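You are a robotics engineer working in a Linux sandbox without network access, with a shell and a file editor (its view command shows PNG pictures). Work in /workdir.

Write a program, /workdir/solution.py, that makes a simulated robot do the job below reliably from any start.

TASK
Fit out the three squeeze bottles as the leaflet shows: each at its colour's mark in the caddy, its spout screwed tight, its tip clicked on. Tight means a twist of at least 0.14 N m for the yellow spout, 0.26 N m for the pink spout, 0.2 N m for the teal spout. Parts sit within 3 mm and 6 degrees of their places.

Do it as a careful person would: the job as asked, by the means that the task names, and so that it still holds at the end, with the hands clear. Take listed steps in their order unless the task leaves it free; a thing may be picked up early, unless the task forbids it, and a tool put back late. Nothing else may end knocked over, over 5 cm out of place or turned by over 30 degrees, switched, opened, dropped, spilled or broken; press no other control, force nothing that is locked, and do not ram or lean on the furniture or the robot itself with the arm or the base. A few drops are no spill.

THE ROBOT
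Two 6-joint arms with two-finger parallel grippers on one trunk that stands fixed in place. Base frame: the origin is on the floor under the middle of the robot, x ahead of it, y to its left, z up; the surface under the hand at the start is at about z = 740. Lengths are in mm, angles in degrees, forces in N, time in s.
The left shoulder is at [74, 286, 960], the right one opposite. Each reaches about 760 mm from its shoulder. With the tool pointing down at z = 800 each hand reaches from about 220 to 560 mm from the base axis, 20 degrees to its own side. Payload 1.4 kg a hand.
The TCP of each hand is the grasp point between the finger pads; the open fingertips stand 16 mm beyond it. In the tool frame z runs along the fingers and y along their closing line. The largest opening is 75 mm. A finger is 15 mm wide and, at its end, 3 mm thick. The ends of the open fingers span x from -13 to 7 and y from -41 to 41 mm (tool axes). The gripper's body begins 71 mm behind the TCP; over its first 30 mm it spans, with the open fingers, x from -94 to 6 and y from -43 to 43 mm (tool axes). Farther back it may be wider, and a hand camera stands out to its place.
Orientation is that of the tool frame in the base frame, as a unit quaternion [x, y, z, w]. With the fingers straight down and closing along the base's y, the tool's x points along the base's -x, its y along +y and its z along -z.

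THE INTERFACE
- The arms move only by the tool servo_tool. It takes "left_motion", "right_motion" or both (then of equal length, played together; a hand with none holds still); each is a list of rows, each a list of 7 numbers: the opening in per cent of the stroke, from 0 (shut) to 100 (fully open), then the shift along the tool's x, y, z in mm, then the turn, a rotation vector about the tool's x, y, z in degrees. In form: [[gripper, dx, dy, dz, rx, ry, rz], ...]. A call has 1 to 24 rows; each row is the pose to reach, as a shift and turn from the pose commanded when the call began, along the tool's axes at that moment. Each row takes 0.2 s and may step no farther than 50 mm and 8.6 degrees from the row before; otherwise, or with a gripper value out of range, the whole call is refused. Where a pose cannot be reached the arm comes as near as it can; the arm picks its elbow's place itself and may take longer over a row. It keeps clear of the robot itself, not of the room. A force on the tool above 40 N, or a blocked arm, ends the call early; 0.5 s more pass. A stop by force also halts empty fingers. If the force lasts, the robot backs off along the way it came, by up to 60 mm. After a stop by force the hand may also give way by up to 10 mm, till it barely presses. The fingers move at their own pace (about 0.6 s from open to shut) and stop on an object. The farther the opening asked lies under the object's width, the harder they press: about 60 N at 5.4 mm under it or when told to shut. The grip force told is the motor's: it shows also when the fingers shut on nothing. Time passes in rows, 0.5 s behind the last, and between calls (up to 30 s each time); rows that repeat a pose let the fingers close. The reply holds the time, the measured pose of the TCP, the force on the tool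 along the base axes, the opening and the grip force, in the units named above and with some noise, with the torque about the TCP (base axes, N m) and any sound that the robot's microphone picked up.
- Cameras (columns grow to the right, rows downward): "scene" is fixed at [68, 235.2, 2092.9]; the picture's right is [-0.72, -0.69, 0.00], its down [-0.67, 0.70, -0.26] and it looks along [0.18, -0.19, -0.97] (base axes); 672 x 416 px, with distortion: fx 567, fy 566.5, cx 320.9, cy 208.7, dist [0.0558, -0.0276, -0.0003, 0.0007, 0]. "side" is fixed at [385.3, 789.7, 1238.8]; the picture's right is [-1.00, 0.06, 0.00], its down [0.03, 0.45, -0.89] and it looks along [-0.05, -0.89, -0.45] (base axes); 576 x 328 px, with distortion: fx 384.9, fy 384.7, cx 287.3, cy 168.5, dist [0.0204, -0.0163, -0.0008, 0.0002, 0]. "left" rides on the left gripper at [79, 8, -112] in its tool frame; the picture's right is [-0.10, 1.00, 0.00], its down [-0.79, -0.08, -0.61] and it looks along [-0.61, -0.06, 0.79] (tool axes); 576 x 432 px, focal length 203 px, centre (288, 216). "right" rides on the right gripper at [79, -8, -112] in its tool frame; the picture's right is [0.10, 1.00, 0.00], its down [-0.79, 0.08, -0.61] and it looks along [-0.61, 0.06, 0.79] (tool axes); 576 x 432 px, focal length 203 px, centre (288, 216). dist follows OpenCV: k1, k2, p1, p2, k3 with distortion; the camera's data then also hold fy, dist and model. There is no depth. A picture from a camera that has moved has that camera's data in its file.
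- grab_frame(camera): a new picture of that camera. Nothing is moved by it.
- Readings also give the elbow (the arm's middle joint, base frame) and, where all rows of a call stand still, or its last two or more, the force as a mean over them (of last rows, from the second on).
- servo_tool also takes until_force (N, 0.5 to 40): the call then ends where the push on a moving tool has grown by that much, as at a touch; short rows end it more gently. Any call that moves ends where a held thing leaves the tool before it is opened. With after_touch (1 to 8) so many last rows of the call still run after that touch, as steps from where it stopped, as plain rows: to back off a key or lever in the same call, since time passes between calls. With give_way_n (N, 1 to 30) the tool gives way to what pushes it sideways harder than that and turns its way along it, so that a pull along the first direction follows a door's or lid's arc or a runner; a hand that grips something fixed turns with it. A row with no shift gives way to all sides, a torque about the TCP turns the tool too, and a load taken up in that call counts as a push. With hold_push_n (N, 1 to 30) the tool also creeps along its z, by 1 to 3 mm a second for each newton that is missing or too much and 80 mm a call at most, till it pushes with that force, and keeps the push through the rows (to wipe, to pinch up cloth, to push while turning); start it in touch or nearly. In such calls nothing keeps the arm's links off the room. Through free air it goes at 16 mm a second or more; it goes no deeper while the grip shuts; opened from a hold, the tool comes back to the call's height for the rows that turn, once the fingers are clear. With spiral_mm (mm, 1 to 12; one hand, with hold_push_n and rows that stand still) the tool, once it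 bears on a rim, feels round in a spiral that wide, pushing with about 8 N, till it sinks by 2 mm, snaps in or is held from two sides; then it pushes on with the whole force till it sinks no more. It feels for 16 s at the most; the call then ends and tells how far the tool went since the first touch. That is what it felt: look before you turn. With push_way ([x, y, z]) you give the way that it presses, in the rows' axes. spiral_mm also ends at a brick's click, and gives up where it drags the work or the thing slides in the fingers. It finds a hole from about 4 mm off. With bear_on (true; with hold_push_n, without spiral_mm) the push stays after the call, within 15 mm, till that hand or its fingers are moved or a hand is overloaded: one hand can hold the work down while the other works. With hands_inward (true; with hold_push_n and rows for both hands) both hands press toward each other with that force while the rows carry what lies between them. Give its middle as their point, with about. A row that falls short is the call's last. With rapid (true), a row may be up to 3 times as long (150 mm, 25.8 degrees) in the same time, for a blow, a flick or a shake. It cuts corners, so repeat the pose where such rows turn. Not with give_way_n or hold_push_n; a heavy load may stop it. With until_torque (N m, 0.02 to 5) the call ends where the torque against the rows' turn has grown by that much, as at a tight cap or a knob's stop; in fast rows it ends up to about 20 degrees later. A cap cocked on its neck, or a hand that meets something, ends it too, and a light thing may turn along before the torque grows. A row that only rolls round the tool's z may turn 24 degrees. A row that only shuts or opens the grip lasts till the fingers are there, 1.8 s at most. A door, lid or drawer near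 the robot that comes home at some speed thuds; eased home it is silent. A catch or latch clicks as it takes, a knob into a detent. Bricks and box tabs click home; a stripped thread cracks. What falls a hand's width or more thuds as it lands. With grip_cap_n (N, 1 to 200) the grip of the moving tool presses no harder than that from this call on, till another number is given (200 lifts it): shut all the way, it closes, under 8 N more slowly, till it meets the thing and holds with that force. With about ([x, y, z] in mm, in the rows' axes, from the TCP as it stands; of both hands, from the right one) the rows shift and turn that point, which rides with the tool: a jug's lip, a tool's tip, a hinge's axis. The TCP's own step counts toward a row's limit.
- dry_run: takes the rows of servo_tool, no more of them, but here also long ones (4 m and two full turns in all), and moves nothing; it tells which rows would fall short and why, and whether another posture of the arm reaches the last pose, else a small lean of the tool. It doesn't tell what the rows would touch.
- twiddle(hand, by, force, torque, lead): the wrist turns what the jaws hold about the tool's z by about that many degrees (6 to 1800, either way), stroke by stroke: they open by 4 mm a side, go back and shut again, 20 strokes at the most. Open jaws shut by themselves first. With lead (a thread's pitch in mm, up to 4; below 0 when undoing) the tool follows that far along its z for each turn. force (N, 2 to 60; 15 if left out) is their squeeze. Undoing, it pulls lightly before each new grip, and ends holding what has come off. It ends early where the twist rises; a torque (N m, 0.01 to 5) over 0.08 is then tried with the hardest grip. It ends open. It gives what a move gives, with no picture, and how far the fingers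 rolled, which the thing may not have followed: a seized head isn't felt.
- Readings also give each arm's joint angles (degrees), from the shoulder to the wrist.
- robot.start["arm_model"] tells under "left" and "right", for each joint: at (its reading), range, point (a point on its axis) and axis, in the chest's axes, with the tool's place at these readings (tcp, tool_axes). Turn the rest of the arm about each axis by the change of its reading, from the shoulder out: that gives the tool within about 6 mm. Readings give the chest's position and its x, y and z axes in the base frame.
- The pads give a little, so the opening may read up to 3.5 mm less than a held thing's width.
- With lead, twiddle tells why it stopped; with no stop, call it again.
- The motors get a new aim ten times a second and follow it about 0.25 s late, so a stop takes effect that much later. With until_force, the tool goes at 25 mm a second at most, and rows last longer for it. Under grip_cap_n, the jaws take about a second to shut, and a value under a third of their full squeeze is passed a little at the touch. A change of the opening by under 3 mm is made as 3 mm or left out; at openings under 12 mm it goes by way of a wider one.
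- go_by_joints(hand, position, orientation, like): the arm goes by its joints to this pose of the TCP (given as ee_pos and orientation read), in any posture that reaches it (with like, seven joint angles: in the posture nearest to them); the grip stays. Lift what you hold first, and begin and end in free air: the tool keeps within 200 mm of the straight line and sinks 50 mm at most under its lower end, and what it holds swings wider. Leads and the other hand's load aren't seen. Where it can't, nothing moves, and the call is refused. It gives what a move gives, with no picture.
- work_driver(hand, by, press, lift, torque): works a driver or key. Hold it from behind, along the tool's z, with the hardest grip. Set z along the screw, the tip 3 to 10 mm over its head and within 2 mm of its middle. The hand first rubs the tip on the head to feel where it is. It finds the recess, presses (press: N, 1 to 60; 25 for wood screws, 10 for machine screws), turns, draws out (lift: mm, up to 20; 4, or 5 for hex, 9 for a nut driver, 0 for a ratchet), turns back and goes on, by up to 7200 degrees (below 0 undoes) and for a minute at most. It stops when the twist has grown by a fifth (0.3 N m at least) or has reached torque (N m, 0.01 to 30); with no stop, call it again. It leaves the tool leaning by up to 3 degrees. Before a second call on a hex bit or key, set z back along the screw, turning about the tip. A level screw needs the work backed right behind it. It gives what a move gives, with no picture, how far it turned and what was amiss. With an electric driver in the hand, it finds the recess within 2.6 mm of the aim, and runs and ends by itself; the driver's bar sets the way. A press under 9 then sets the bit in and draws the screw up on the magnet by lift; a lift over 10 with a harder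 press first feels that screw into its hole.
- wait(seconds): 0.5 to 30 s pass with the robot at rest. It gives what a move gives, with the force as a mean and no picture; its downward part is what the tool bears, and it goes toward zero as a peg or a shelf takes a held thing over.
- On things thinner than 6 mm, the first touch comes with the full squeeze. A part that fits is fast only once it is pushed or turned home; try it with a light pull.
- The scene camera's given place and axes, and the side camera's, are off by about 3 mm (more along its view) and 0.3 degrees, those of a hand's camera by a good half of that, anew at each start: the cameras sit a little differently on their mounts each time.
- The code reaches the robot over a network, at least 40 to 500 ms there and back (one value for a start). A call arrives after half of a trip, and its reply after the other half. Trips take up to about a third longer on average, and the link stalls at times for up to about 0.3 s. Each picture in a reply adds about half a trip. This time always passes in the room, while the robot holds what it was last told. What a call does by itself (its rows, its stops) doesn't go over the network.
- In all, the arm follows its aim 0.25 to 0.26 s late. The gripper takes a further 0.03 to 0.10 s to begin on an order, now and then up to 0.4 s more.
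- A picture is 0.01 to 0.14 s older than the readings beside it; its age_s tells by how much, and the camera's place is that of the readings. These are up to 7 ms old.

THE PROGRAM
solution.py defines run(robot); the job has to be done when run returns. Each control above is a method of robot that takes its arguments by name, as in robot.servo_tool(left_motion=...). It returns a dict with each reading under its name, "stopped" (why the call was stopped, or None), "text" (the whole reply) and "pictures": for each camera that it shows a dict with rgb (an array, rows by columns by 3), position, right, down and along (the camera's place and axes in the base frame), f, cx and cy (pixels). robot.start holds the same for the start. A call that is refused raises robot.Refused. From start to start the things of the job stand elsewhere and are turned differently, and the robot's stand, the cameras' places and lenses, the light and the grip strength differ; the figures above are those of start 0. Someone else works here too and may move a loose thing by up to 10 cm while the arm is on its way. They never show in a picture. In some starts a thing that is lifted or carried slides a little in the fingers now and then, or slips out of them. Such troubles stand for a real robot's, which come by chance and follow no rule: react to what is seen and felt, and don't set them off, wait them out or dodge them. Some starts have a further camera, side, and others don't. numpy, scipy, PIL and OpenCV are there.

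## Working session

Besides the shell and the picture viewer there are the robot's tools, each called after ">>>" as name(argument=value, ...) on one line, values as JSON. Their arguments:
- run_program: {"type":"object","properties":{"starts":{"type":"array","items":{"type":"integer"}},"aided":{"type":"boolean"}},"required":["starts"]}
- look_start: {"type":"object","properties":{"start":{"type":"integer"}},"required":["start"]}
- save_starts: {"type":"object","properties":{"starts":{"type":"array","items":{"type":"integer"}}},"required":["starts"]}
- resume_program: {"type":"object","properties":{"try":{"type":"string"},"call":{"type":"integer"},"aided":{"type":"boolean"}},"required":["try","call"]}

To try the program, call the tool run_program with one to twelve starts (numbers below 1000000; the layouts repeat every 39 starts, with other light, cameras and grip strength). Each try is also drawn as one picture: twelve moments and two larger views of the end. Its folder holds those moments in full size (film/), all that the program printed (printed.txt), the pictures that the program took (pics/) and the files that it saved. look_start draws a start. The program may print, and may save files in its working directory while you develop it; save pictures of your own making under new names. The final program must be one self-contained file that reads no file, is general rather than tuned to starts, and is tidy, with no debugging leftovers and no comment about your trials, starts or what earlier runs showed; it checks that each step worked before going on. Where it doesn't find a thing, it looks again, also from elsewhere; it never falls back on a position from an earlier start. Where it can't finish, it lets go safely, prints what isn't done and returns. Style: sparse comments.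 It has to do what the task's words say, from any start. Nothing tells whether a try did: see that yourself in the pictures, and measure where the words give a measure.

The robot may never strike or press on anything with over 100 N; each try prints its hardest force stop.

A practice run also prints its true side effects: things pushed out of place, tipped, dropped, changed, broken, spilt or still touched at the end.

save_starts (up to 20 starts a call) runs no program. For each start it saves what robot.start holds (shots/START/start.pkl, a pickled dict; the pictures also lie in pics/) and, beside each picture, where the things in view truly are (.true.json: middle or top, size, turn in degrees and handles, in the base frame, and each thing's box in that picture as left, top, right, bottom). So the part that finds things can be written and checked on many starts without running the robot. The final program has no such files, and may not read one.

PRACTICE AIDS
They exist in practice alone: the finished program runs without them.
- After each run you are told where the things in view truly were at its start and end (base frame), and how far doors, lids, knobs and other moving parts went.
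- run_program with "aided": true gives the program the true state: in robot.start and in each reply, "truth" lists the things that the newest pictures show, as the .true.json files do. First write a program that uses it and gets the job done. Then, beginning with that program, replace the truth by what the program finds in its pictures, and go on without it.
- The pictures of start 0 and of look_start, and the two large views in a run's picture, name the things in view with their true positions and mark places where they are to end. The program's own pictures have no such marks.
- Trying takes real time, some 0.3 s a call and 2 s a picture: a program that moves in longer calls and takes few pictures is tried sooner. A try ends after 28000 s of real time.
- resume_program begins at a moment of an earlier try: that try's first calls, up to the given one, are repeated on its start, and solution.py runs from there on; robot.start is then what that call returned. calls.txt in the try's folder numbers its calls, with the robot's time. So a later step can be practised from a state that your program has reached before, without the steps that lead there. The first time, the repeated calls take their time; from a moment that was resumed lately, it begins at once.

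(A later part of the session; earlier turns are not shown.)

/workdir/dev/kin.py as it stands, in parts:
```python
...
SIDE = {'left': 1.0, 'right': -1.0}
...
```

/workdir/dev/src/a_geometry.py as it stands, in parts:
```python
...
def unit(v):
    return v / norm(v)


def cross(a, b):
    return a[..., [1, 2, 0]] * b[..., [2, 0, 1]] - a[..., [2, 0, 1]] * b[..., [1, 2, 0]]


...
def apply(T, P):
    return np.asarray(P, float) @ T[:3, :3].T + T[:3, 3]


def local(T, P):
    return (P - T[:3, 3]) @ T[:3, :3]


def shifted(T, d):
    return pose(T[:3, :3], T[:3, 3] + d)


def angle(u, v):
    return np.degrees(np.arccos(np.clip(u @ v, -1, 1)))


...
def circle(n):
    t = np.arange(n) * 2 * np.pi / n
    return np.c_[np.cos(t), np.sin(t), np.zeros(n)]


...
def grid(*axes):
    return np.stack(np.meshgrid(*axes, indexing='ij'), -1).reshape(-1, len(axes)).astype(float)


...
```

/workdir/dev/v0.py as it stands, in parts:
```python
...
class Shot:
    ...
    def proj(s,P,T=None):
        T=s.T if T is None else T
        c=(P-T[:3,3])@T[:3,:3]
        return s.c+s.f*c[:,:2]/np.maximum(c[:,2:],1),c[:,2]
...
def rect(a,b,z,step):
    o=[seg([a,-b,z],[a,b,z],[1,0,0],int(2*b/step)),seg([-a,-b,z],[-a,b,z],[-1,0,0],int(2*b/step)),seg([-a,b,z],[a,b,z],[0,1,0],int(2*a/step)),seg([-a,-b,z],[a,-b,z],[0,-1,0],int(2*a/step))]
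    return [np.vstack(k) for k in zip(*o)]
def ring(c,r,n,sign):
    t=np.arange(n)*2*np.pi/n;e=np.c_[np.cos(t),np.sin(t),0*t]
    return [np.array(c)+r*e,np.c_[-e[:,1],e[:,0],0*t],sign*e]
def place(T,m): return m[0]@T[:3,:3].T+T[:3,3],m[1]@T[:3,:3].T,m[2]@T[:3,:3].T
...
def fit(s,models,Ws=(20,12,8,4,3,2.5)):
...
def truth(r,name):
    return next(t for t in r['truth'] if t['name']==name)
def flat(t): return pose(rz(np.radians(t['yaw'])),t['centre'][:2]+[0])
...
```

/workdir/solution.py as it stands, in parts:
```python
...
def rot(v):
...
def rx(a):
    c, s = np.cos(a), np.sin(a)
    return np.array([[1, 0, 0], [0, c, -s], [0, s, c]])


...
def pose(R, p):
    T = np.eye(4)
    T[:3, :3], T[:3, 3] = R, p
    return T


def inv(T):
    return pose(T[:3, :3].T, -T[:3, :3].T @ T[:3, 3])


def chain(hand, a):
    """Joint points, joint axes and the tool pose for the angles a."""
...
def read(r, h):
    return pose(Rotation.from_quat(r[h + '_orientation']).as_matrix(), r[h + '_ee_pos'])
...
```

```bash
cd /workdir/dev; wc -l t*.py; cat t4.py; cat x2.py; cat t11.py
```

```text
   16 t0.py
   11 t1.py
   19 t10.py
   24 t11.py
   22 t2.py
   18 t3.py
   32 t4.py
    5 t5.py
   34 t6.py
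   23 t7.py
   17 t8.py
   21 t9.py
  242 total
from v0 import *
import sys
from scipy.optimize import least_squares
def collect(run):
  L=pickle.load(open(f'../runs/{run}/log.pkl','rb'))
  B=flat(truth(L[0][2],'bottle board'));C=flat(truth(L[0][2],'bottle caddy'))
  M=[(place(B,rect(280,100,749,5)),'br',15),(place(C,rect(100,36,785,4)),'red',10)]+[(place(C,ring([x,0,785],23,30,-1)),'red',15) for x in(-60,0,60)]
  last=None;D={'left':[],'right':[]}
  for n,k,r in L:
    if 'left_ee_pos' in r: last=r
    if n!='grab_frame' or k['camera'] not in SIDE: continue
    h=k['camera'];s=Shot(r['pictures'][h]);e,cnt=fit(s,M)
    Tm=pose(Rotation.from_quat(last[h+'_orientation']).as_matrix(),last[h+'_ee_pos'])
    X=inv(Tm)@s.T0;Tt=s.T@inv(X)
    if sum(cnt)>140 and np.sqrt(np.diag(s.cov))[:3].max()<1.2: D[h].append(dict(Tm=Tm,Tt=Tt,X=X,a=ik(h,Tm),cmd=k['cmd'][h],f=last[h+'_wrist_force'],cov=s.cov))
  return D
if __name__=='__main__':
 for run in sys.argv[1:]:
  D=collect(run)
  for h in D:
    print(run,h,len(D[h]),D[h][0]['X'][:3,3])
    def res(x):
        o=[]
        for d in D[h]:
            T=fk(h,d['a']+np.radians(x[:6]))@pose(rot(np.radians(x[9:12])),x[6:9])
            E=inv(T)@d['Tt'];o.append(np.r_[E[:3,3],np.degrees(rotvec(E[:3,:3]))*4])
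        return np.r_[np.ravel(o),x*np.r_[[.5]*6,[.2]*3,[.3]*3]]
    s=least_squares(res,np.zeros(12));e=s.fun[:-12].reshape(-1,6);e[:,3:]/=4
    print(s.x,'rms',e.std(0))
    if run==sys.argv[1]:
      for d,ee in zip(D[h],e):
        E=inv(d['Tm'])@d['Tt'];print('  ',np.degrees(d['a']).round(),E[:3,3].round(1),np.degrees(rotvec(E[:3,:3])).round(1),ee.round(1))
def run(robot):
    x = X(robot); rng = np.random.default_rng(int(robot.start['left_ee_pos'][0] * 10))
    C = np.array(truth(robot.start, 'bottle caddy')['centre'])
    def goto(h, a, hold=3):
        x.rows(h, jpath(h, ik(h, x.cmd[h]), a) + [fk(h, a)] * hold)
        if any('out of reach' in k for k in x.r): print('SHORT', x.r['text'][-300:])
    try:
        goto('left', PARK['left'], 0)
        for h in ['right', 'left']:
            n = 0
            while n < 15:
                p = np.r_[C[:2] + rng.uniform([-120, -150], [60, 150]), rng.uniform(900, 960)]
                lean = rng.choice([0, 0, 25, 45, 65]) ; head = rng.uniform(-80, 80); roll = rng.uniform(-110, 110)
                T = tool(p, lean, head, roll); a = ik(h, T)
                if margin(a) < 0.1: continue
                cam = T @ [79, 0, -112, 1]; ax = T[:3, :3] @ [-.61, 0, .79]; v = C - cam[:3]
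                if v @ ax / np.linalg.norm(v) < 0.88 or v @ T[:3, :3] @ [-.79, 0, -.61] > 0: continue
                Ts = jpath(h, ik(h, x.cmd[h]), a)
                pts = np.array([[0, 0, 16, 1], [90, 0, -112, 1], [-94, 60, -71, 1], [-94, -60, -71, 1]]).T
                W = np.array([t @ pts for t in Ts])
                if W[:, 2].min() < 875 or W[:, 0].max() > C[0] + 150 or W[:, 0].min() < 150: continue
                goto(h, a); x.call('grab_frame', camera=h); n += 1
                if n in (5, 10):
                    js = [0, 1, 2] if n == 5 else [3, 4, 5]
                    for j in js:
                        for sg in (1, -1):
                            b = a.copy(); b[j] += sg * np.radians(2.5 if j in (1, 2) else 2)
                            goto(h, b); x.call('grab_frame', camera=h)
            a = ik(h, x.cmd[h])
            for j in range(6):
                out = []
                for d in [1, 1.5, 2, 2.3, 2.6, 1, 0, -1, -1.3, -1.6] if h == 'right' else []:
                    b = a.copy(); b[j] += np.radians(d); x.rows(h, [fk(h, b)] * 2)
                    out.append(np.degrees(angles_read(h, x.r[h + '_joint angles']) - a)[j])
                    if j in (0, 2, 4, 5) and len(out) == 0: break
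                if out: print(j, np.array(out))
            x.line(h, tool([300, 200 * SIDE[h], 980]))
            goto(h, PARK[h], 0)
    finally:
        x.save()
exec(open('src/a_geometry.py').read())
import pickle
from v0 import Shot,fit,place,rect,ring,flat,truth
# rectified mean picture of the fingers on the plane x=6.5 of the tool
acc={h:[] for h in SIDE}
y,z=np.meshgrid(np.arange(-80,80,.2),np.arange(25,-75,-.2))
for s in range(40):
    d=pickle.load(open(f'../shots/{s}/start.pkl','rb'))
    for h in SIDE:
        p=d['pictures'][h];Tm=pose(Rotation.from_quat(d[h+'_orientation']).as_matrix(),d[h+'_ee_pos']);S=Shot(p)
        uv=S.proj(apply(Tm,np.c_[np.full(y.size,6.5),y.ravel(),z.ravel()]))[0].astype(np.float32).reshape(*y.shape,2)
        acc[h].append(cv2.remap(p['rgb'].astype(np.float32),uv[...,0],uv[...,1],cv2.INTER_LINEAR))
out=[]
for h in SIDE:
    A=np.array(acc[h]);m=np.median(A,0)
    for im in (m,A[3]):
        im=(255*(im[:,:,::-1]/255)**.6).astype(np.uint8).copy()
        for v in range(-80,80,10): im[::6,int((v+80)*5)]=(0,255,0);cv2.putText(im,str(v),(int((v+80)*5)-12,495),0,.35,(255,255,0))
        for v in range(-70,25,10): im[int((25-v)*5),::6]=(0,255,0);cv2.putText(im,str(v),(0,int((25-v)*5)),0,.35,(255,0,0))
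        out.append(im)
    dark=np.mean(A.max(3)<.5*(np.median(A[:,:30].max(3),axis=(1,2))+45)[:,None,None],0)>.5
    for zz in (15,12,5,-10,-25,-40,-46):
        row=dark[int((25-zz)*5)];e=np.nonzero(np.diff(row.astype(int)))[0]/5-80;print(h,zz,e.round(1))
cv2.imwrite('../v1.png',np.vstack([np.hstack(out[:2]),np.hstack(out[2:])]))
```

```bash
cd /workdir/dev; cat x1.py; cat t3.py; python - <<'E'
import pickle
for run in ['004_start0','004_start39']:
    L=pickle.load(open(f'../runs/{run}/log.pkl','rb'))
    print([ (k['camera'],r['pictures'][k['camera']]['position'].round().tolist()) for n,k,r in L if n=='grab_frame'])
E
```

```text
def run(robot):
    x = X(robot)
    try:
        P = {'right': [([300,-260,960],0,0,0),([380,-150,950],0,20,0),([380,-150,950],0,20,-60),([380,-150,950],0,20,60),([420,-60,940],20,30,0),([330,-200,860],0,0,0),([290,-210,815],0,0,0),([290,-210,815],0,0,70),([330,-70,830],0,30,0),
               ([340,-80,800],0,30,-40),([420,-60,850],0,30,0),([420,-60,850],0,30,-80),([420,-60,850],30,30,0),([400,-200,830],40,20,0),([430,-330,810],20,0,0),([430,-330,810],0,0,80),([330,-250,900],-15,0,0),([300,-330,950],0,0,0)],
             'left': [([300,200,960],0,-20,0),([380,150,950],0,-20,60),([380,150,950],0,-20,-60),([330,190,900],0,0,0),([420,260,900],20,0,0),([420,290,830],0,0,0),([430,300,830],30,0,0),([420,60,940],30,-30,0),([400,0,860],0,-40,0),([400,0,860],0,-40,70),([280,30,810],0,-40,0),([300,60,950],0,-40,0)]}
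        for h in ['right', 'left']:
            for p in P[h]:
                T = tool(*p)
                if margin(ik(h, T)) < 0.01: print('skip', p); continue
                x.line(h, T); e0 = x.err(h)
                x.call('wait', seconds=0.5); e1 = x.err(h)
                print(h, p, e0[0], e1[0], e1[1], x.r[h + '_wrist_force'])
                x.call('grab_frame', camera=h)
            if h == 'right':
                for ax in [0, 1, 2]:
                    for k in range(5):
                        T = x.cmd[h].copy(); T[ax, 3] += 2 if k < 3 else -2
                        m0 = read(x.r, h); x.line(h, T, hold=2)
                        print('step', ax, k, read(x.r, h)[:3, 3] - m0[:3, 3], x.err(h)[1])
                x.call('grab_frame', camera='side')
        x.call('grab_frame', camera='scene')
    finally:
        x.save()
from v0 import *
import sys
out=[];res=[]
for run in ['004_start0','004_start39']:
  L=pickle.load(open(f'../runs/{run}/log.pkl','rb'))
  B=flat(truth(L[0][2],'bottle board'));C=flat(truth(L[0][2],'bottle caddy'))
  M=[(place(B,rect(280,100,749,5)),'br',15),(place(C,rect(100,36,785,4)),'red',10)]+[(place(C,ring([x,0,785],23,30,-1)),'red',15) for x in(-60,0,60)]
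  last=None
  for n,k,r in L:
    if 'left_ee_pos' in r: last=r
    if n!='grab_frame' or k['camera'] not in SIDE: continue
    h=k['camera'];s=Shot(r['pictures'][h]);e,cnt=fit(s,M)
    Tm=pose(Rotation.from_quat(last[h+'_orientation']).as_matrix(),last[h+'_ee_pos'])
    X=inv(Tm)@s.T0;Tt=s.T@inv(X)
    a=ik(h,Tm);b=ik(h,Tt)
    print(h[0],np.degrees(a).round(),'dq',np.degrees(b-a),'dp',(Tt-Tm)[:3,3].round(1),'med%.2f'%np.median(abs(e)),sum(cnt),np.sqrt(np.diag(s.cov))[:3].max().round(1))
    out.append(show(s,M)[:320])
cv2.imwrite('../v1.png',np.vstack([np.hstack([out[j] for j in k]) for k in[(1,4,7),(13,24,26)]]))
[('right', [225.0, -266.0, 1074.0]), ('right', [306.0, -186.0, 1066.0]), ('right', [376.0, -229.0, 1058.0]), ('right', [317.0, -104.0, 1060.0]), ('right', [323.0, -129.0, 1024.0]), ('right', [253.0, -206.0, 970.0]), ('right', [214.0, -218.0, 926.0]), ('right', [257.0, -138.0, 925.0]), ('right', [260.0, -119.0, 945.0]), ('right', [261.0, -120.0, 944.0]), ('right', [321.0, -107.0, 994.0]), ('right', [380.0, -192.0, 990.0]), ('right', [281.0, -98.0, 935.0]), ('right', [168.0, -162.0, 896.0]), ('right', [146.0, -249.0, 918.0]), ('right', [263.0, -249.0, 951.0]), ('right', [166.0, -168.0, 1055.0]), ('right', [87.0, -183.0, 1091.0]), ('side', [385.0, 790.0, 1239.0]), ('left', [231.0, 232.0, 1072.0]), ('left', [370.0, 231.0, 1065.0]), ('left', [315.0, 103.0, 1058.0]), ('left', [253.0, 194.0, 1010.0]), ('left', [309.0, 264.0, 975.0]), ('left', [338.0, 295.0, 943.0]), ('left', [305.0, 305.0, 886.0]), ('left', [314.0, 130.0, 999.0]), ('left', [343.0, 56.0, 976.0]), ('left', [434.0, 73.0, 964.0]), ('left', [225.0, 88.0, 918.0]), ('left', [242.0, 114.0, 1054.0]), ('scene', [68.0, 235.0, 2093.0])]
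[('right', [221.0, -266.0, 1074.0]), ('right', [304.0, -185.0, 1064.0]), ('right', [374.0, -229.0, 1058.0]), ('right', [315.0, -103.0, 1060.0]), ('right', [312.0, -125.0, 1027.0]), ('right', [232.0, -197.0, 977.0]), ('right', [190.0, -203.0, 934.0]), ('right', [242.0, -127.0, 933.0]), ('right', [239.0, -110.0, 949.0]), ('right', [240.0, -109.0, 949.0]), ('right', [301.0, -114.0, 985.0]), ('right', [330.0, -213.0, 996.0]), ('right', [264.0, -91.0, 941.0]), ('right', [136.0, -115.0, 905.0]), ('right', [114.0, -143.0, 914.0]), ('right', [117.0, -142.0, 915.0]), ('right', [116.0, -142.0, 915.0]), ('right', [116.0, -142.0, 914.0]), ('side', [-9.0, 757.0, 1114.0]), ('left', [232.0, 233.0, 1072.0]), ('left', [372.0, 233.0, 1065.0]), ('left', [316.0, 105.0, 1058.0]), ('left', [254.0, 197.0, 1011.0]), ('left', [311.0, 266.0, 977.0]), ('left', [340.0, 296.0, 945.0]), ('left', [306.0, 306.0, 886.0]), ('left', [315.0, 132.0, 998.0]), ('left', [345.0, 59.0, 976.0]), ('left', [436.0, 74.0, 964.0]), ('left', [229.0, 89.0, 918.0]), ('left', [244.0, 116.0, 1055.0]), ('scene', [653.0, 15.0, 1736.0])]
```

```bash
cd /workdir/dev; cat > t12.py <<'E'
from v0 import *
import sys
shots=[]
for run in ['004_start0']:
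  L=pickle.load(open(f'../runs/{run}/log.pkl','rb'))
  B=flat(truth(L[0][2],'bottle board'));C=flat(truth(L[0][2],'bottle caddy'))
  M=[(place(B,rect(280,100,749,5)),'br',15),(place(C,rect(100,36,785,4)),'red',10)]+[(place(C,ring([x,0,785],23,30,-1)),'red',15) for x in(-60,0,60)]
  TR={t['name']:t for t in L[0][2]['truth']}
  for n,k,r in L:
    if n!='grab_frame' or k['camera'] not in SIDE: continue
    s=Shot(r['pictures'][k['camera']]);e,cnt=fit(s,M);shots.append(s)
rows=[]
for name,rad_ in [('yellow tip',18),('teal tip',18),('pink tip',18),('pink spout',34),('teal spout',34),('pink squeeze bottle',70),('teal squeeze bottle',70)]:
    c=np.array([TR[name]['centre']]);o=[]
    for s in shots:
        uv,d=s.proj(c)
        if d[0]>30 and 20<uv[0,0]<556 and 10<uv[0,1]<290: o.append((d[0],uv[0],s))
    o.sort(key=lambda t:t[0]);ims=[]
    for d,uv,s in o[:6]:
        w=rad_*s.f/d;k=2*w/180
        A=np.array([[k,0,uv[0]-w],[0,k,uv[1]-w]])
        ims.append(cv2.warpAffine(s.rgb[:,:,::-1],A,(180,180),flags=cv2.INTER_CUBIC|cv2.WARP_INVERSE_MAP))
    rows.append(np.hstack(ims))
cv2.imwrite('../v1.png',np.vstack(rows))
E
python t12.py
```

```text
(no output)
```

View /workdir/v1.png

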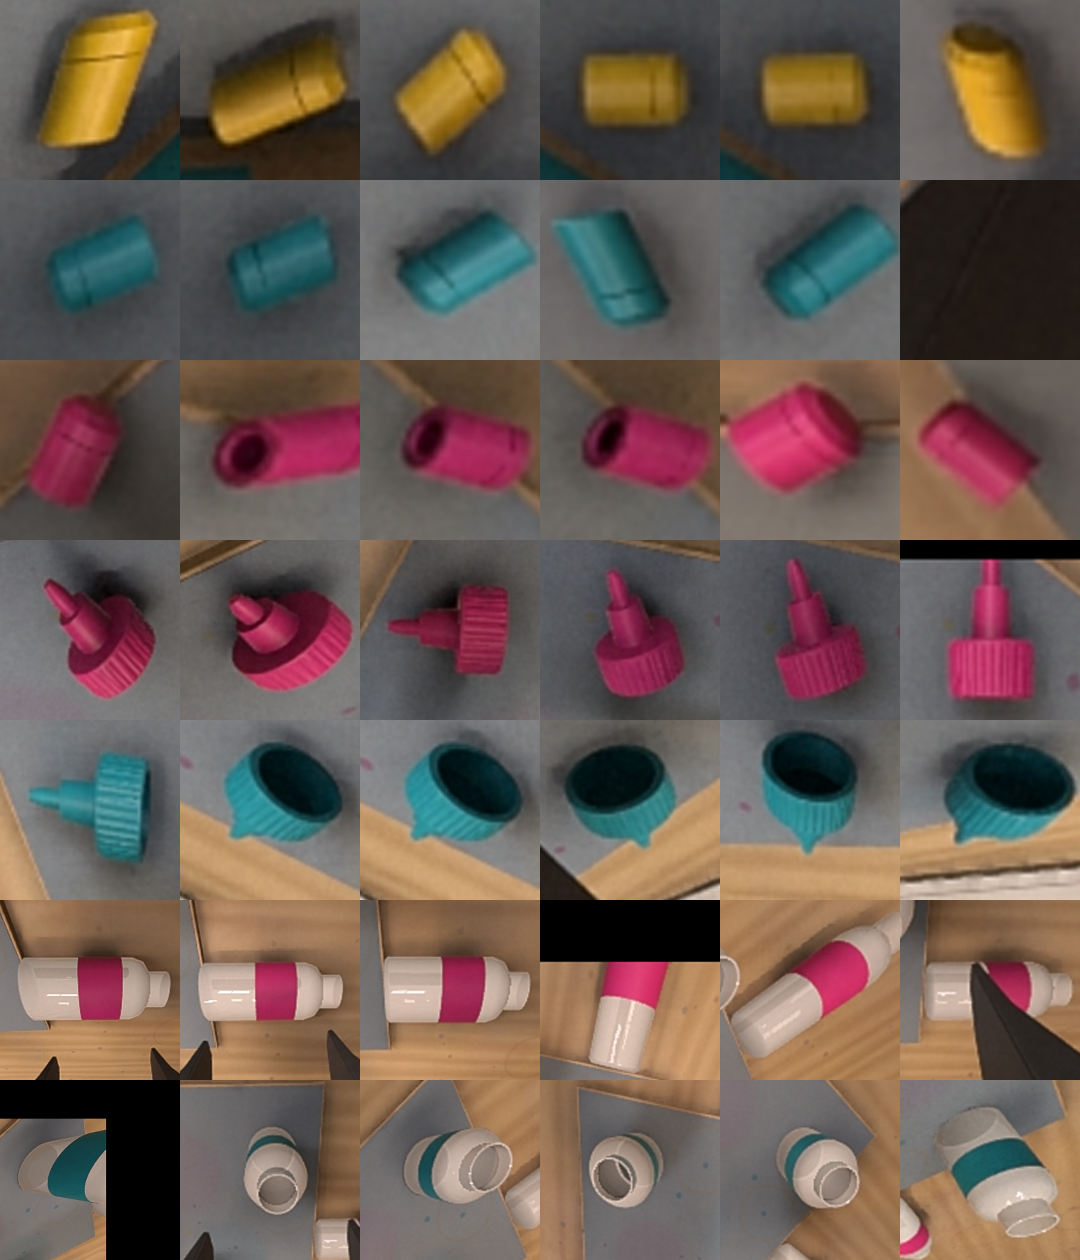

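```bash
cd /workdir/dev; df -h /workdir | tail -1; cat > src/b_shapes.py <<'E'


# ---------------------------------------------------------------- shapes of the things

TABLE, BOARD_TOP = 740.0, 749.0
BOARD_HALF = np.array([280.0, 100.0, 4.5])
CADDY_HALF = np.array([100.0, 36.0, 18.0])
HOLE_RADIUS, HOLE_DEPTH = 23.0, 33.0
HOLES = {'yellow': -60.0, 'pink': 0.0, 'teal': 60.0}
SHEET, SHEET_HALF = pose(rx(rad(61.1)), [0, 73, 132.5]), np.array([210.0, 151.0, 2.0])
STAND, STAND_HALF = pose(np.eye(3), [-138, 0, 770]), np.array([300.0, 425.0, 80.0])
TRUNK, TRUNK_HALF = pose(np.eye(3), [0, 0, 1100]), np.array([70.0, 200.0, 250.0])
LABEL = (43.0, 73.0)


class Shape:
    """A solid of revolution, as convex sections of (height, radius)."""

    def __init__(self, name, sections, coloured=None):
        self.name = name
        self.sections = [np.array(s, float) for s in sections]
        self.length = self.sections[-1][-1, 0]
        self.radius = self.sections[0][:, 1].max()
        self.rings = [self.surface(s, 40) for s in self.sections]
        self.coloured = [self.surface(s, 16) for s in coloured or sections]
        heights = [np.linspace(s[0, 0], s[-1, 0], int(np.ptp(s[:, 0]) / 9) + 2) for s in self.sections]
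        self.cloud = np.vstack([self.surface(zip(h, np.interp(h, *s.T)), 16) for h, s in zip(heights, self.sections)])

    @staticmethod
    def surface(profile, n):
        return np.vstack([circle(n) * r + UP * h for h, r in profile])

    def radius_at(self, h):
        return max(np.interp(h, *s.T, left=0, right=0) for s in self.sections)

    def distance(self, P):
        r, h = np.hypot(P[:, 0], P[:, 1]), P[:, 2]
        pairs = [(r - np.interp(h, *s.T), np.maximum(s[0, 0] - h, h - s[-1, 0])) for s in self.sections]
        return np.min([np.hypot(np.maximum(a, 0), np.maximum(b, 0)) + np.minimum(np.maximum(a, b), 0)
                       for a, b in pairs], 0)


BOTTLE = Shape('bottle', [[(0, 19), (2, 21), (80, 21), (87, 18.5), (92, 13)], [(92, 12.3), (105, 12.3)]],
               coloured=[[(LABEL[0], 21.3), (LABEL[1], 21.3)]])
SPOUT = Shape('spout', [[(0, 16), (16, 16)], [(16, 6.5), (30, 6.5)], [(30, 3), (37, 3), (42, 2)]])
TIP = Shape('tip', [[(0, 6.5), (17, 6.5), (19, 4.5)]])

# The fingers, as rows of (z, rear edge x, thickness); their front edge is straight.
FINGER = np.array([(15.5, -3, 2.5), (12, -6, 3.5), (5, -13, 4.3), (-10, -27, 7.3), (-25, -42, 12.6),
                   (-40, -63, 19), (-46, -78, 21.4), (-51, -92, 24), (-62, -92, 24)])
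FINGER_FRONT = 6.5
HAND_BOXES = [((-94, -45, -88), (7, 45, -62)), ((-75, -31, -200), (-13, 31, -88))]


def box_points(low, high, step):
    P = grid(*[np.linspace(a, b, int((b - a) / step) + 2) for a, b in zip(low, high)])
    return P[((P == low) | (P == high)).any(1)]


def finger_points(heights, step):
    """Points on the finger of the tool's +y side, with the jaws shut."""
    rows = []
    for z in heights:
        rear, thick = (np.interp(-z, -FINGER[:, 0], FINGER[:, i]) for i in (1, 2))
        rows.append(grid(np.linspace(rear, FINGER_FRONT, int((FINGER_FRONT - rear) / step) + 2), [0, thick], [z]))
    return np.vstack(rows)


def both_fingers(P, opening):
    P = P + [0, opening / 2, 0]
    return [P, P * [1, -1, 1]]


FINGER_CLOUD = np.vstack([finger_points([15.5, 11, 6, 0], 5), finger_points([-7, -15, -24, -33, -42, -51, -62], 14)])
FINGER_PIECES = [finger_points(z, 200) for z in ([15.5, 12, 5, -10], [-10, -25, -40], [-40, -51, -62])]
HAND_CLOUD = {hand: np.vstack([box_points(*b, 22) for b in HAND_BOXES]
                              + [box_points((72, 8 * s - 13, -136), (98, 8 * s + 13, -109), 14),
                                 box_points((-13, 8 * s - 12, -140), (72, 8 * s + 12, -118), 25)])
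              for hand, s in SIDE.items()}


def hand_points(hand, opening):
    return np.vstack(both_fingers(FINGER_CLOUD, opening) + [HAND_CLOUD[hand]])


def arm_balls(hand, a):
    """Centres and radii of balls that cover the arm's links."""
    (_, shoulder, elbow, wrist, knuckle, _), axes, _ = chain(hand, a)
    outward = wrist + 60 * axes[4] + (knuckle - wrist)
    centres = np.vstack([np.linspace(shoulder, elbow, 5), np.linspace(elbow, wrist, 6)[1:], knuckle, outward])
    return centres, np.r_[[48.0] * 6, [42.0] * 4, 40.0, 42.0]


class Part:
    def __init__(self, colour, shape):
        self.colour, self.shape = colour, shape
        self.T = None
        self.fitted = False

    def __str__(self):
        return f'{self.colour} {self.shape.name}'

    def point(self, h):
        return self.T[:3, 3] + h * self.T[:3, 2]

    @property
    def middle(self):
        return self.point(self.shape.length / 2)

    @property
    def axis(self):
        return self.T[:3, 2]

    @property
    def tilt(self):
        return angle(self.axis, UP)
E
cat > src/c_pictures.py <<'E'


# ---------------------------------------------------------------- pictures

RED, BLUE, GREY, TINT = np.array([[1, 0, 0], [0, 0, 1], [-1, 0, 1], [-1, 2, -1]], np.float32)
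COLOUR = {'yellow': TINT, 'pink': -TINT / 2, 'teal': TINT}


class Shot:
    """A hand camera's picture with the place that it was taken from."""

    def __init__(self, picture):
        self.rgb = cv2.GaussianBlur(picture['rgb'].astype(np.float32), (0, 0), 0.6)
        U, _, V = np.linalg.svd(np.array([picture['right'], picture['down'], picture['along']]).T)
        self.T = pose(U @ V, picture['position'])
        self.f, self.centre = picture['f'], np.array([picture['cx'], picture['cy']])
        self.size = np.array(self.rgb.shape[1::-1])
        self.covered = np.zeros(self.rgb.shape[:2], np.uint8)
        self.solids = []

    @property
    def eye(self):
        return self.T[:3, 3]

    def project(self, P):
        c = local(self.T, P)
        return self.centre + self.f * c[..., :2] / np.maximum(c[..., 2:], 1.0)

    def ray(self, uv):
        return unit(self.T[:3, :3] @ np.r_[(uv - self.centre) / self.f, 1])

    def slope(self, P, normal):
        """Pixels that each point's image moves along its normal for a millimetre along each base axis."""
        c = local(self.T, P)
        return np.c_[normal, -(normal * c[:, :2]).sum(1) / c[:, 2]] * self.f / c[:, 2:] @ self.T[:3, :3].T

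    def sample(self, uv, image=None):
        uv = np.atleast_2d(uv).astype(np.float32)
        flat = uv if uv.ndim == 3 else uv[:, None]
        values = cv2.remap(self.rgb if image is None else image, flat[..., 0], flat[..., 1], cv2.INTER_LINEAR,
                           borderMode=cv2.BORDER_REPLICATE)
        return values if uv.ndim == 3 else values[:, 0]

    def in_clear(self, uv):
        inside = ((uv > 1) & (uv < self.size - 2)).all(-1)
        at = np.clip(np.round(uv).astype(int), 0, self.size - 1)
        return inside & (self.covered[at[..., 1], at[..., 0]] == 0)

    def cover(self, pieces, rim):
        """Marks what the given convex pieces of the robot hide."""
        mask = np.zeros_like(self.covered)
        for P in pieces:
            P = P[local(self.T, P)[:, 2] > 8]
            if len(P) > 2:
                cv2.fillConvexPoly(mask, cv2.convexHull(np.clip(self.project(P), -3000, 3000).round().astype(np.int32)), 1)
        self.covered |= cv2.dilate(mask, cv2.getStructuringElement(cv2.MORPH_ELLIPSE, (2 * rim + 1,) * 2))

    def sees(self, P, but=(), rim=1.5):
        """Tells for each point whether it is in the picture, with neither robot nor known thing before it."""
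        seen = self.in_clear(self.project(P)) & (local(self.T, P)[:, 2] > 20)
        for thing, T in self.solids:
            if thing in but or not seen.any():
                continue
            start, end = local(T, self.eye), local(T, P[seen])
            if thing == 'caddy':
                with np.errstate(divide='ignore', invalid='ignore'):
                    a, b = (-CADDY_HALF - start) / (end - start), (CADDY_HALF - start) / (end - start)
                entry = np.minimum(a, b).max(1)
                seen[seen] = (entry > np.maximum(a, b).min(1)) | (entry > 1) | (entry < 0)
                continue
            way = (end - start) / norm(end - start, axis=1, keepdims=True)
            middle, span = UP * thing.shape.length / 2, np.hypot(thing.shape.length / 2, thing.shape.radius)
            along = way @ (middle - start)
            near = norm(start + way * along[:, None] - middle, axis=1) < span + rim
            if near.any():
                steps = np.minimum(along[near, None] + np.linspace(-span, span, 15), norm(end - start, axis=1)[near, None])
                gaps = thing.shape.distance((start + way[near, None] * steps[..., None]).reshape(-1, 3))
                near[near] = gaps.reshape(-1, 15).min(1) < rim
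                seen[seen] = ~near
        return seen

    def normals(self, P, along, outward):
        uv = self.project(P)
        t, out = self.project(P + 0.1 * along) - uv, self.project(P + 0.1 * outward) - uv
        n = np.c_[t[:, 1], -t[:, 0]] / (norm(t, axis=1, keepdims=True) + 1e-9)
        return n * np.sign((n * out).sum(1))[:, None]

    def edges(self, P, normal, weights, reach, least=12.0):
        """Offsets along the normals to where the weighted colour falls off, and which of them were found."""
        if not len(P):
            return np.zeros(0), np.zeros(0, bool)
        steps = np.arange(-reach - 1.5, reach + 1.51, 0.5)
        uv = self.project(P)[:, None] + steps[:, None] * normal[:, None]
        values = (self.sample(uv) * np.reshape(weights, (-1, 1, 3))).sum(2)
        drop, steps = values[:, :-4] - values[:, 4:], steps[2:-2]
        score = drop * self.in_clear(uv[:, 2:-2]) * np.exp(-0.5 * (steps / reach) ** 2)
        k, i = score[:, 1:-1].argmax(1) + 1, np.arange(len(P))
        before, peak, after = drop[i, k - 1], drop[i, k], drop[i, k + 1]
        offset = steps[k] + 0.25 * (before - after) / np.minimum(before - 2 * peak + after, -1e-6)
        return offset, (score[i, k] > least) & (peak >= before) & (peak >= after)

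    def colour_mask(self, colour):
        total = self.rgb.sum(2) + 30
        tint = self.rgb @ TINT / total
        tint -= np.median(tint[::4, ::4][self.covered[::4, ::4] == 0])
        warmth = self.rgb @ -GREY / total
        mask = {'yellow': (tint > 0.075) & (warmth > 0.25), 'pink': tint < -0.22,
                'teal': (tint > 0.075) & (warmth < -0.05)}[colour]
        return (mask & (self.covered == 0) & (total > 85)).astype(np.uint8)


def trust(residual, scale):
    return 1 / (1 + (residual / scale) ** 2) ** 2


def polyline(corners, step):
    """Points along a level, anticlockwise outline, with their ways along it and out of it."""
    P, along = [], []
    for a, b in zip(corners, np.roll(corners, -1, 0)):
        n = max(int(norm(b - a) / step), 1)
        P.append(a + np.outer((np.arange(n) + 0.5) / n, b - a))
        along.append(np.tile(unit(b - a), (n, 1)))
    along = np.vstack(along)
    return np.vstack(P), along, cross(along, UP)


def outline(shot, shape, T):
    """Points of a part's outline in a picture, their outward normals there, and which lie on its coloured surface."""
    hulls = []
    for ring in shape.rings:
        P = apply(T, ring)
        uv = shot.project(P).astype(np.float32)
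        order = cv2.convexHull(uv, returnPoints=False)[:, 0]
        hulls.append((P[order], uv[order]))
    points, normals = [], []
    for k, (P, uv) in enumerate(hulls):
        side = np.roll(uv, -1, 0) - uv
        length = norm(side, axis=1) + 1e-6
        ends = np.cumsum(length)
        at = np.linspace(0, ends[-1], int(np.clip(ends[-1] / 1.5, 16, 140)), endpoint=False)
        i = np.searchsorted(ends, at, side='right')
        share = ((at - ends[i] + length[i]) / length[i])[:, None]
        Q, q = P[i] + share * (np.roll(P, -1, 0) - P)[i], uv[i] + share * side[i]
        free = np.ones(len(Q), bool)
        for _, other in hulls[:k] + hulls[k + 1:]:
            way = np.roll(other, -1, 0) - other
            out = np.c_[way[:, 1], -way[:, 0]] / (norm(way, axis=1, keepdims=True) + 1e-6)
            free &= (q @ out.T - (other * out).sum(1)).max(1) > 1
        points.append(Q[free])
        normals.append((np.c_[side[i, 1], -side[i, 0]] / length[i, None])[free])
    P, n = np.vstack(points), np.vstack(normals)
    if shape is not BOTTLE:
        return P, n, np.ones(len(P), bool)
    h = local(T, P)[:, 2]
    coloured = (h > LABEL[0]) & (h < LABEL[1])
    for height, sign in zip(LABEL, (-1, 1)):
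        radial = circle(60) @ T[:3, :3].T
        rim = apply(T, UP * height) + radial * BOTTLE.radius
        front = ((shot.eye - rim) * radial).sum(1) > 0.2 * norm(shot.eye - rim, axis=1)
        P = np.vstack([P, rim[front]])
        n = np.vstack([n, shot.normals(rim[front], cross(radial[front], T[:3, 2]), sign * T[:3, 2])])
        coloured = np.r_[coloured, np.ones(front.sum(), bool)]
    return P, n, coloured


def moved(T, twist, about):
    R = rot(twist[3:])
    return pose(R @ T[:3, :3], about + twist[:3] + R @ (T[:3, 3] - about))


def fit_part(part, T, shots, prior, reaches=(4, 2.5, 1.5, 1.5), but=()):
    """Moves a part's outline onto the edges in the pictures; gives its pose and the share of the outline found."""
    shape, share = part.shape, 0.0
    for reach in reaches:
        middle = apply(T, UP * shape.length / 2)
        rows, offsets, weights, hits = [np.zeros((0, 6))], [[]], [[]], [[]]
        for shot in shots:
            P, n, coloured = outline(shot, shape, T)
            seen = shot.sees(P, but=(part, *but))
            P, n, coloured = P[seen], n[seen], coloured[seen]
            offset, ok = shot.edges(P, n, np.where(coloured[:, None], COLOUR[part.colour], BLUE), reach, 9.0)
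            g = shot.slope(P[ok], n[ok])
            rows.append(np.c_[g, cross(P[ok] - middle, g)])
            offsets.append(offset[ok])
            weights.append(np.where(coloured[ok], 1.0, 0.4))
            hits.append((ok & (np.abs(offset) < 1.2))[coloured])
        J, offset, weight, hits = np.vstack(rows), np.concatenate(offsets), np.concatenate(weights), np.concatenate(hits)
        share = hits.sum() / max(len(hits), 12)
        base = prior(T)
        nudges = np.diag([0.01] * 3 + [0.001] * 3)
        K = np.array([(prior(moved(T, d, middle)) - base) / d.sum() for d in nudges]).T
        damping = np.diag([0.01] * 3 + [10.0] * 3)
        twist = np.zeros(6)
        for scale in (reach, reach / 2, reach / 2.5):
            w = weight * trust(J @ twist - offset, scale)
            twist = np.linalg.solve(J.T @ (J * w[:, None]) + K.T @ K + damping, J.T @ (w * offset) - K.T @ base)
        T = moved(T, twist, middle)
    return T, share


def calibrate_mount(shot, opening):
    """The camera's place on the hand, from the fingers' outline in a picture whose pose is given in tool axes."""
    z = np.arange(13.0, -46, -1.0)
    edge = np.c_[np.full(len(z), FINGER_FRONT), np.interp(-z, -FINGER[:, 0], FINGER[:, 2]), z]
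    P = np.vstack(both_fingers(edge, opening))
    along = np.vstack([np.gradient(side, axis=0) for side in both_fingers(edge, opening)])
    outward = np.sign(P * [0, 1, 0])
    ends = np.vstack(both_fingers(grid([FINGER_FRONT], [0.6, 1.0, 1.4, 1.8], [FINGER[0, 0] - 0.5]), opening))
    rail = grid([FINGER_FRONT], np.sign(shot.eye[1]) * np.arange(5, 26, 2), [-64])
    P = np.vstack([P, ends, rail])
    along = np.vstack([along, np.tile([0, 1.0, 0], (len(ends) + len(rail), 1))])
    outward = np.vstack([outward, np.tile(UP, (len(ends) + len(rail), 1))])
    given = shot.eye.copy()
    for reach in (10, 7, 4, 3, 2, 2):
        n = shot.normals(P, along, outward)
        offset, ok = shot.edges(P, n, -RED, reach, 8.0)
        J, shift = -shot.slope(P[ok], n[ok]), np.zeros(3)
        for scale in (reach, reach / 2):
            w = trust(J @ shift - offset[ok], scale)
            shift = np.linalg.solve(J.T @ (J * w[:, None]) + np.eye(3) / 3, J.T @ (w * offset[ok]) + (given - shot.eye) / 3)
        shot.T = shifted(shot.T, shift)
    return shot.T
E
cat > build.py <<'E'
import glob,sys
def source(upto='z'):
    return ''.join(open(f).read() for f in sorted(glob.glob('/workdir/dev/src/*.py')) if f.split('/')[-1][0]<=upto)
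if __name__=='__main__':
    s=source()+''.join('\n\n'+open('/workdir/dev/'+f).read() for f in sys.argv[1:])
    open('/workdir/solution.py','w').write(s); compile(s,'solution.py','exec'); print(len(s.splitlines()),'lines')
E
cat > t13.py <<'E'
import build,pickle;exec(build.source())
np.set_printoptions(precision=2,suppress=True,linewidth=170)
D={h:[] for h in SIDE};ims=[]
for s in range(40):
    d=pickle.load(open(f'../shots/{s}/start.pkl','rb'))
    for h in SIDE:
        Tm=pose(Rotation.from_quat(d[h+'_orientation']).as_matrix(),d[h+'_ee_pos']);S=Shot(d['pictures'][h]);S.T=inv(Tm)@S.T;g=S.eye.copy()
        C=calibrate_mount(S,d[h+'_gripper_width']);D[h].append(C[:3,3]-g)
        if s in(1,2,3):
            S.cover([p for q in FINGER_PIECES for p in both_fingers(q,75)]+[box_points(*b,20) for b in HAND_BOXES],3)
            im=d['pictures'][h]['rgb'][:,:,::-1].copy();im[cv2.morphologyEx(S.covered,cv2.MORPH_GRADIENT,np.ones((2,2)))>0]=(0,255,0);ims.append(im[140:,60:520])
for h in SIDE: A=np.array(D[h]);print(h,A.mean(0),A.std(0),np.abs(A).max(0));print(np.corrcoef(A.T))
cv2.imwrite('../v1.png',np.vstack([np.hstack(ims[i:i+2]) for i in(0,2)]))
E
python t13.py
```

```text
/dev/vda        252G  1.9G   80G   3% /
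left [ 0.03  0.5  -0.23] [1.61 1.29 1.86] [3.83 3.56 4.4 ]
[[ 1.    0.22 -0.69]
 [ 0.22  1.   -0.24]
 [-0.69 -0.24  1.  ]]
right [ 0.25  0.69 -0.39] [2.08 1.4  1.42] [5.7  4.03 3.38]
[[ 1.   -0.03 -0.52]
 [-0.03  1.    0.27]
 [-0.52  0.27  1.  ]]
```

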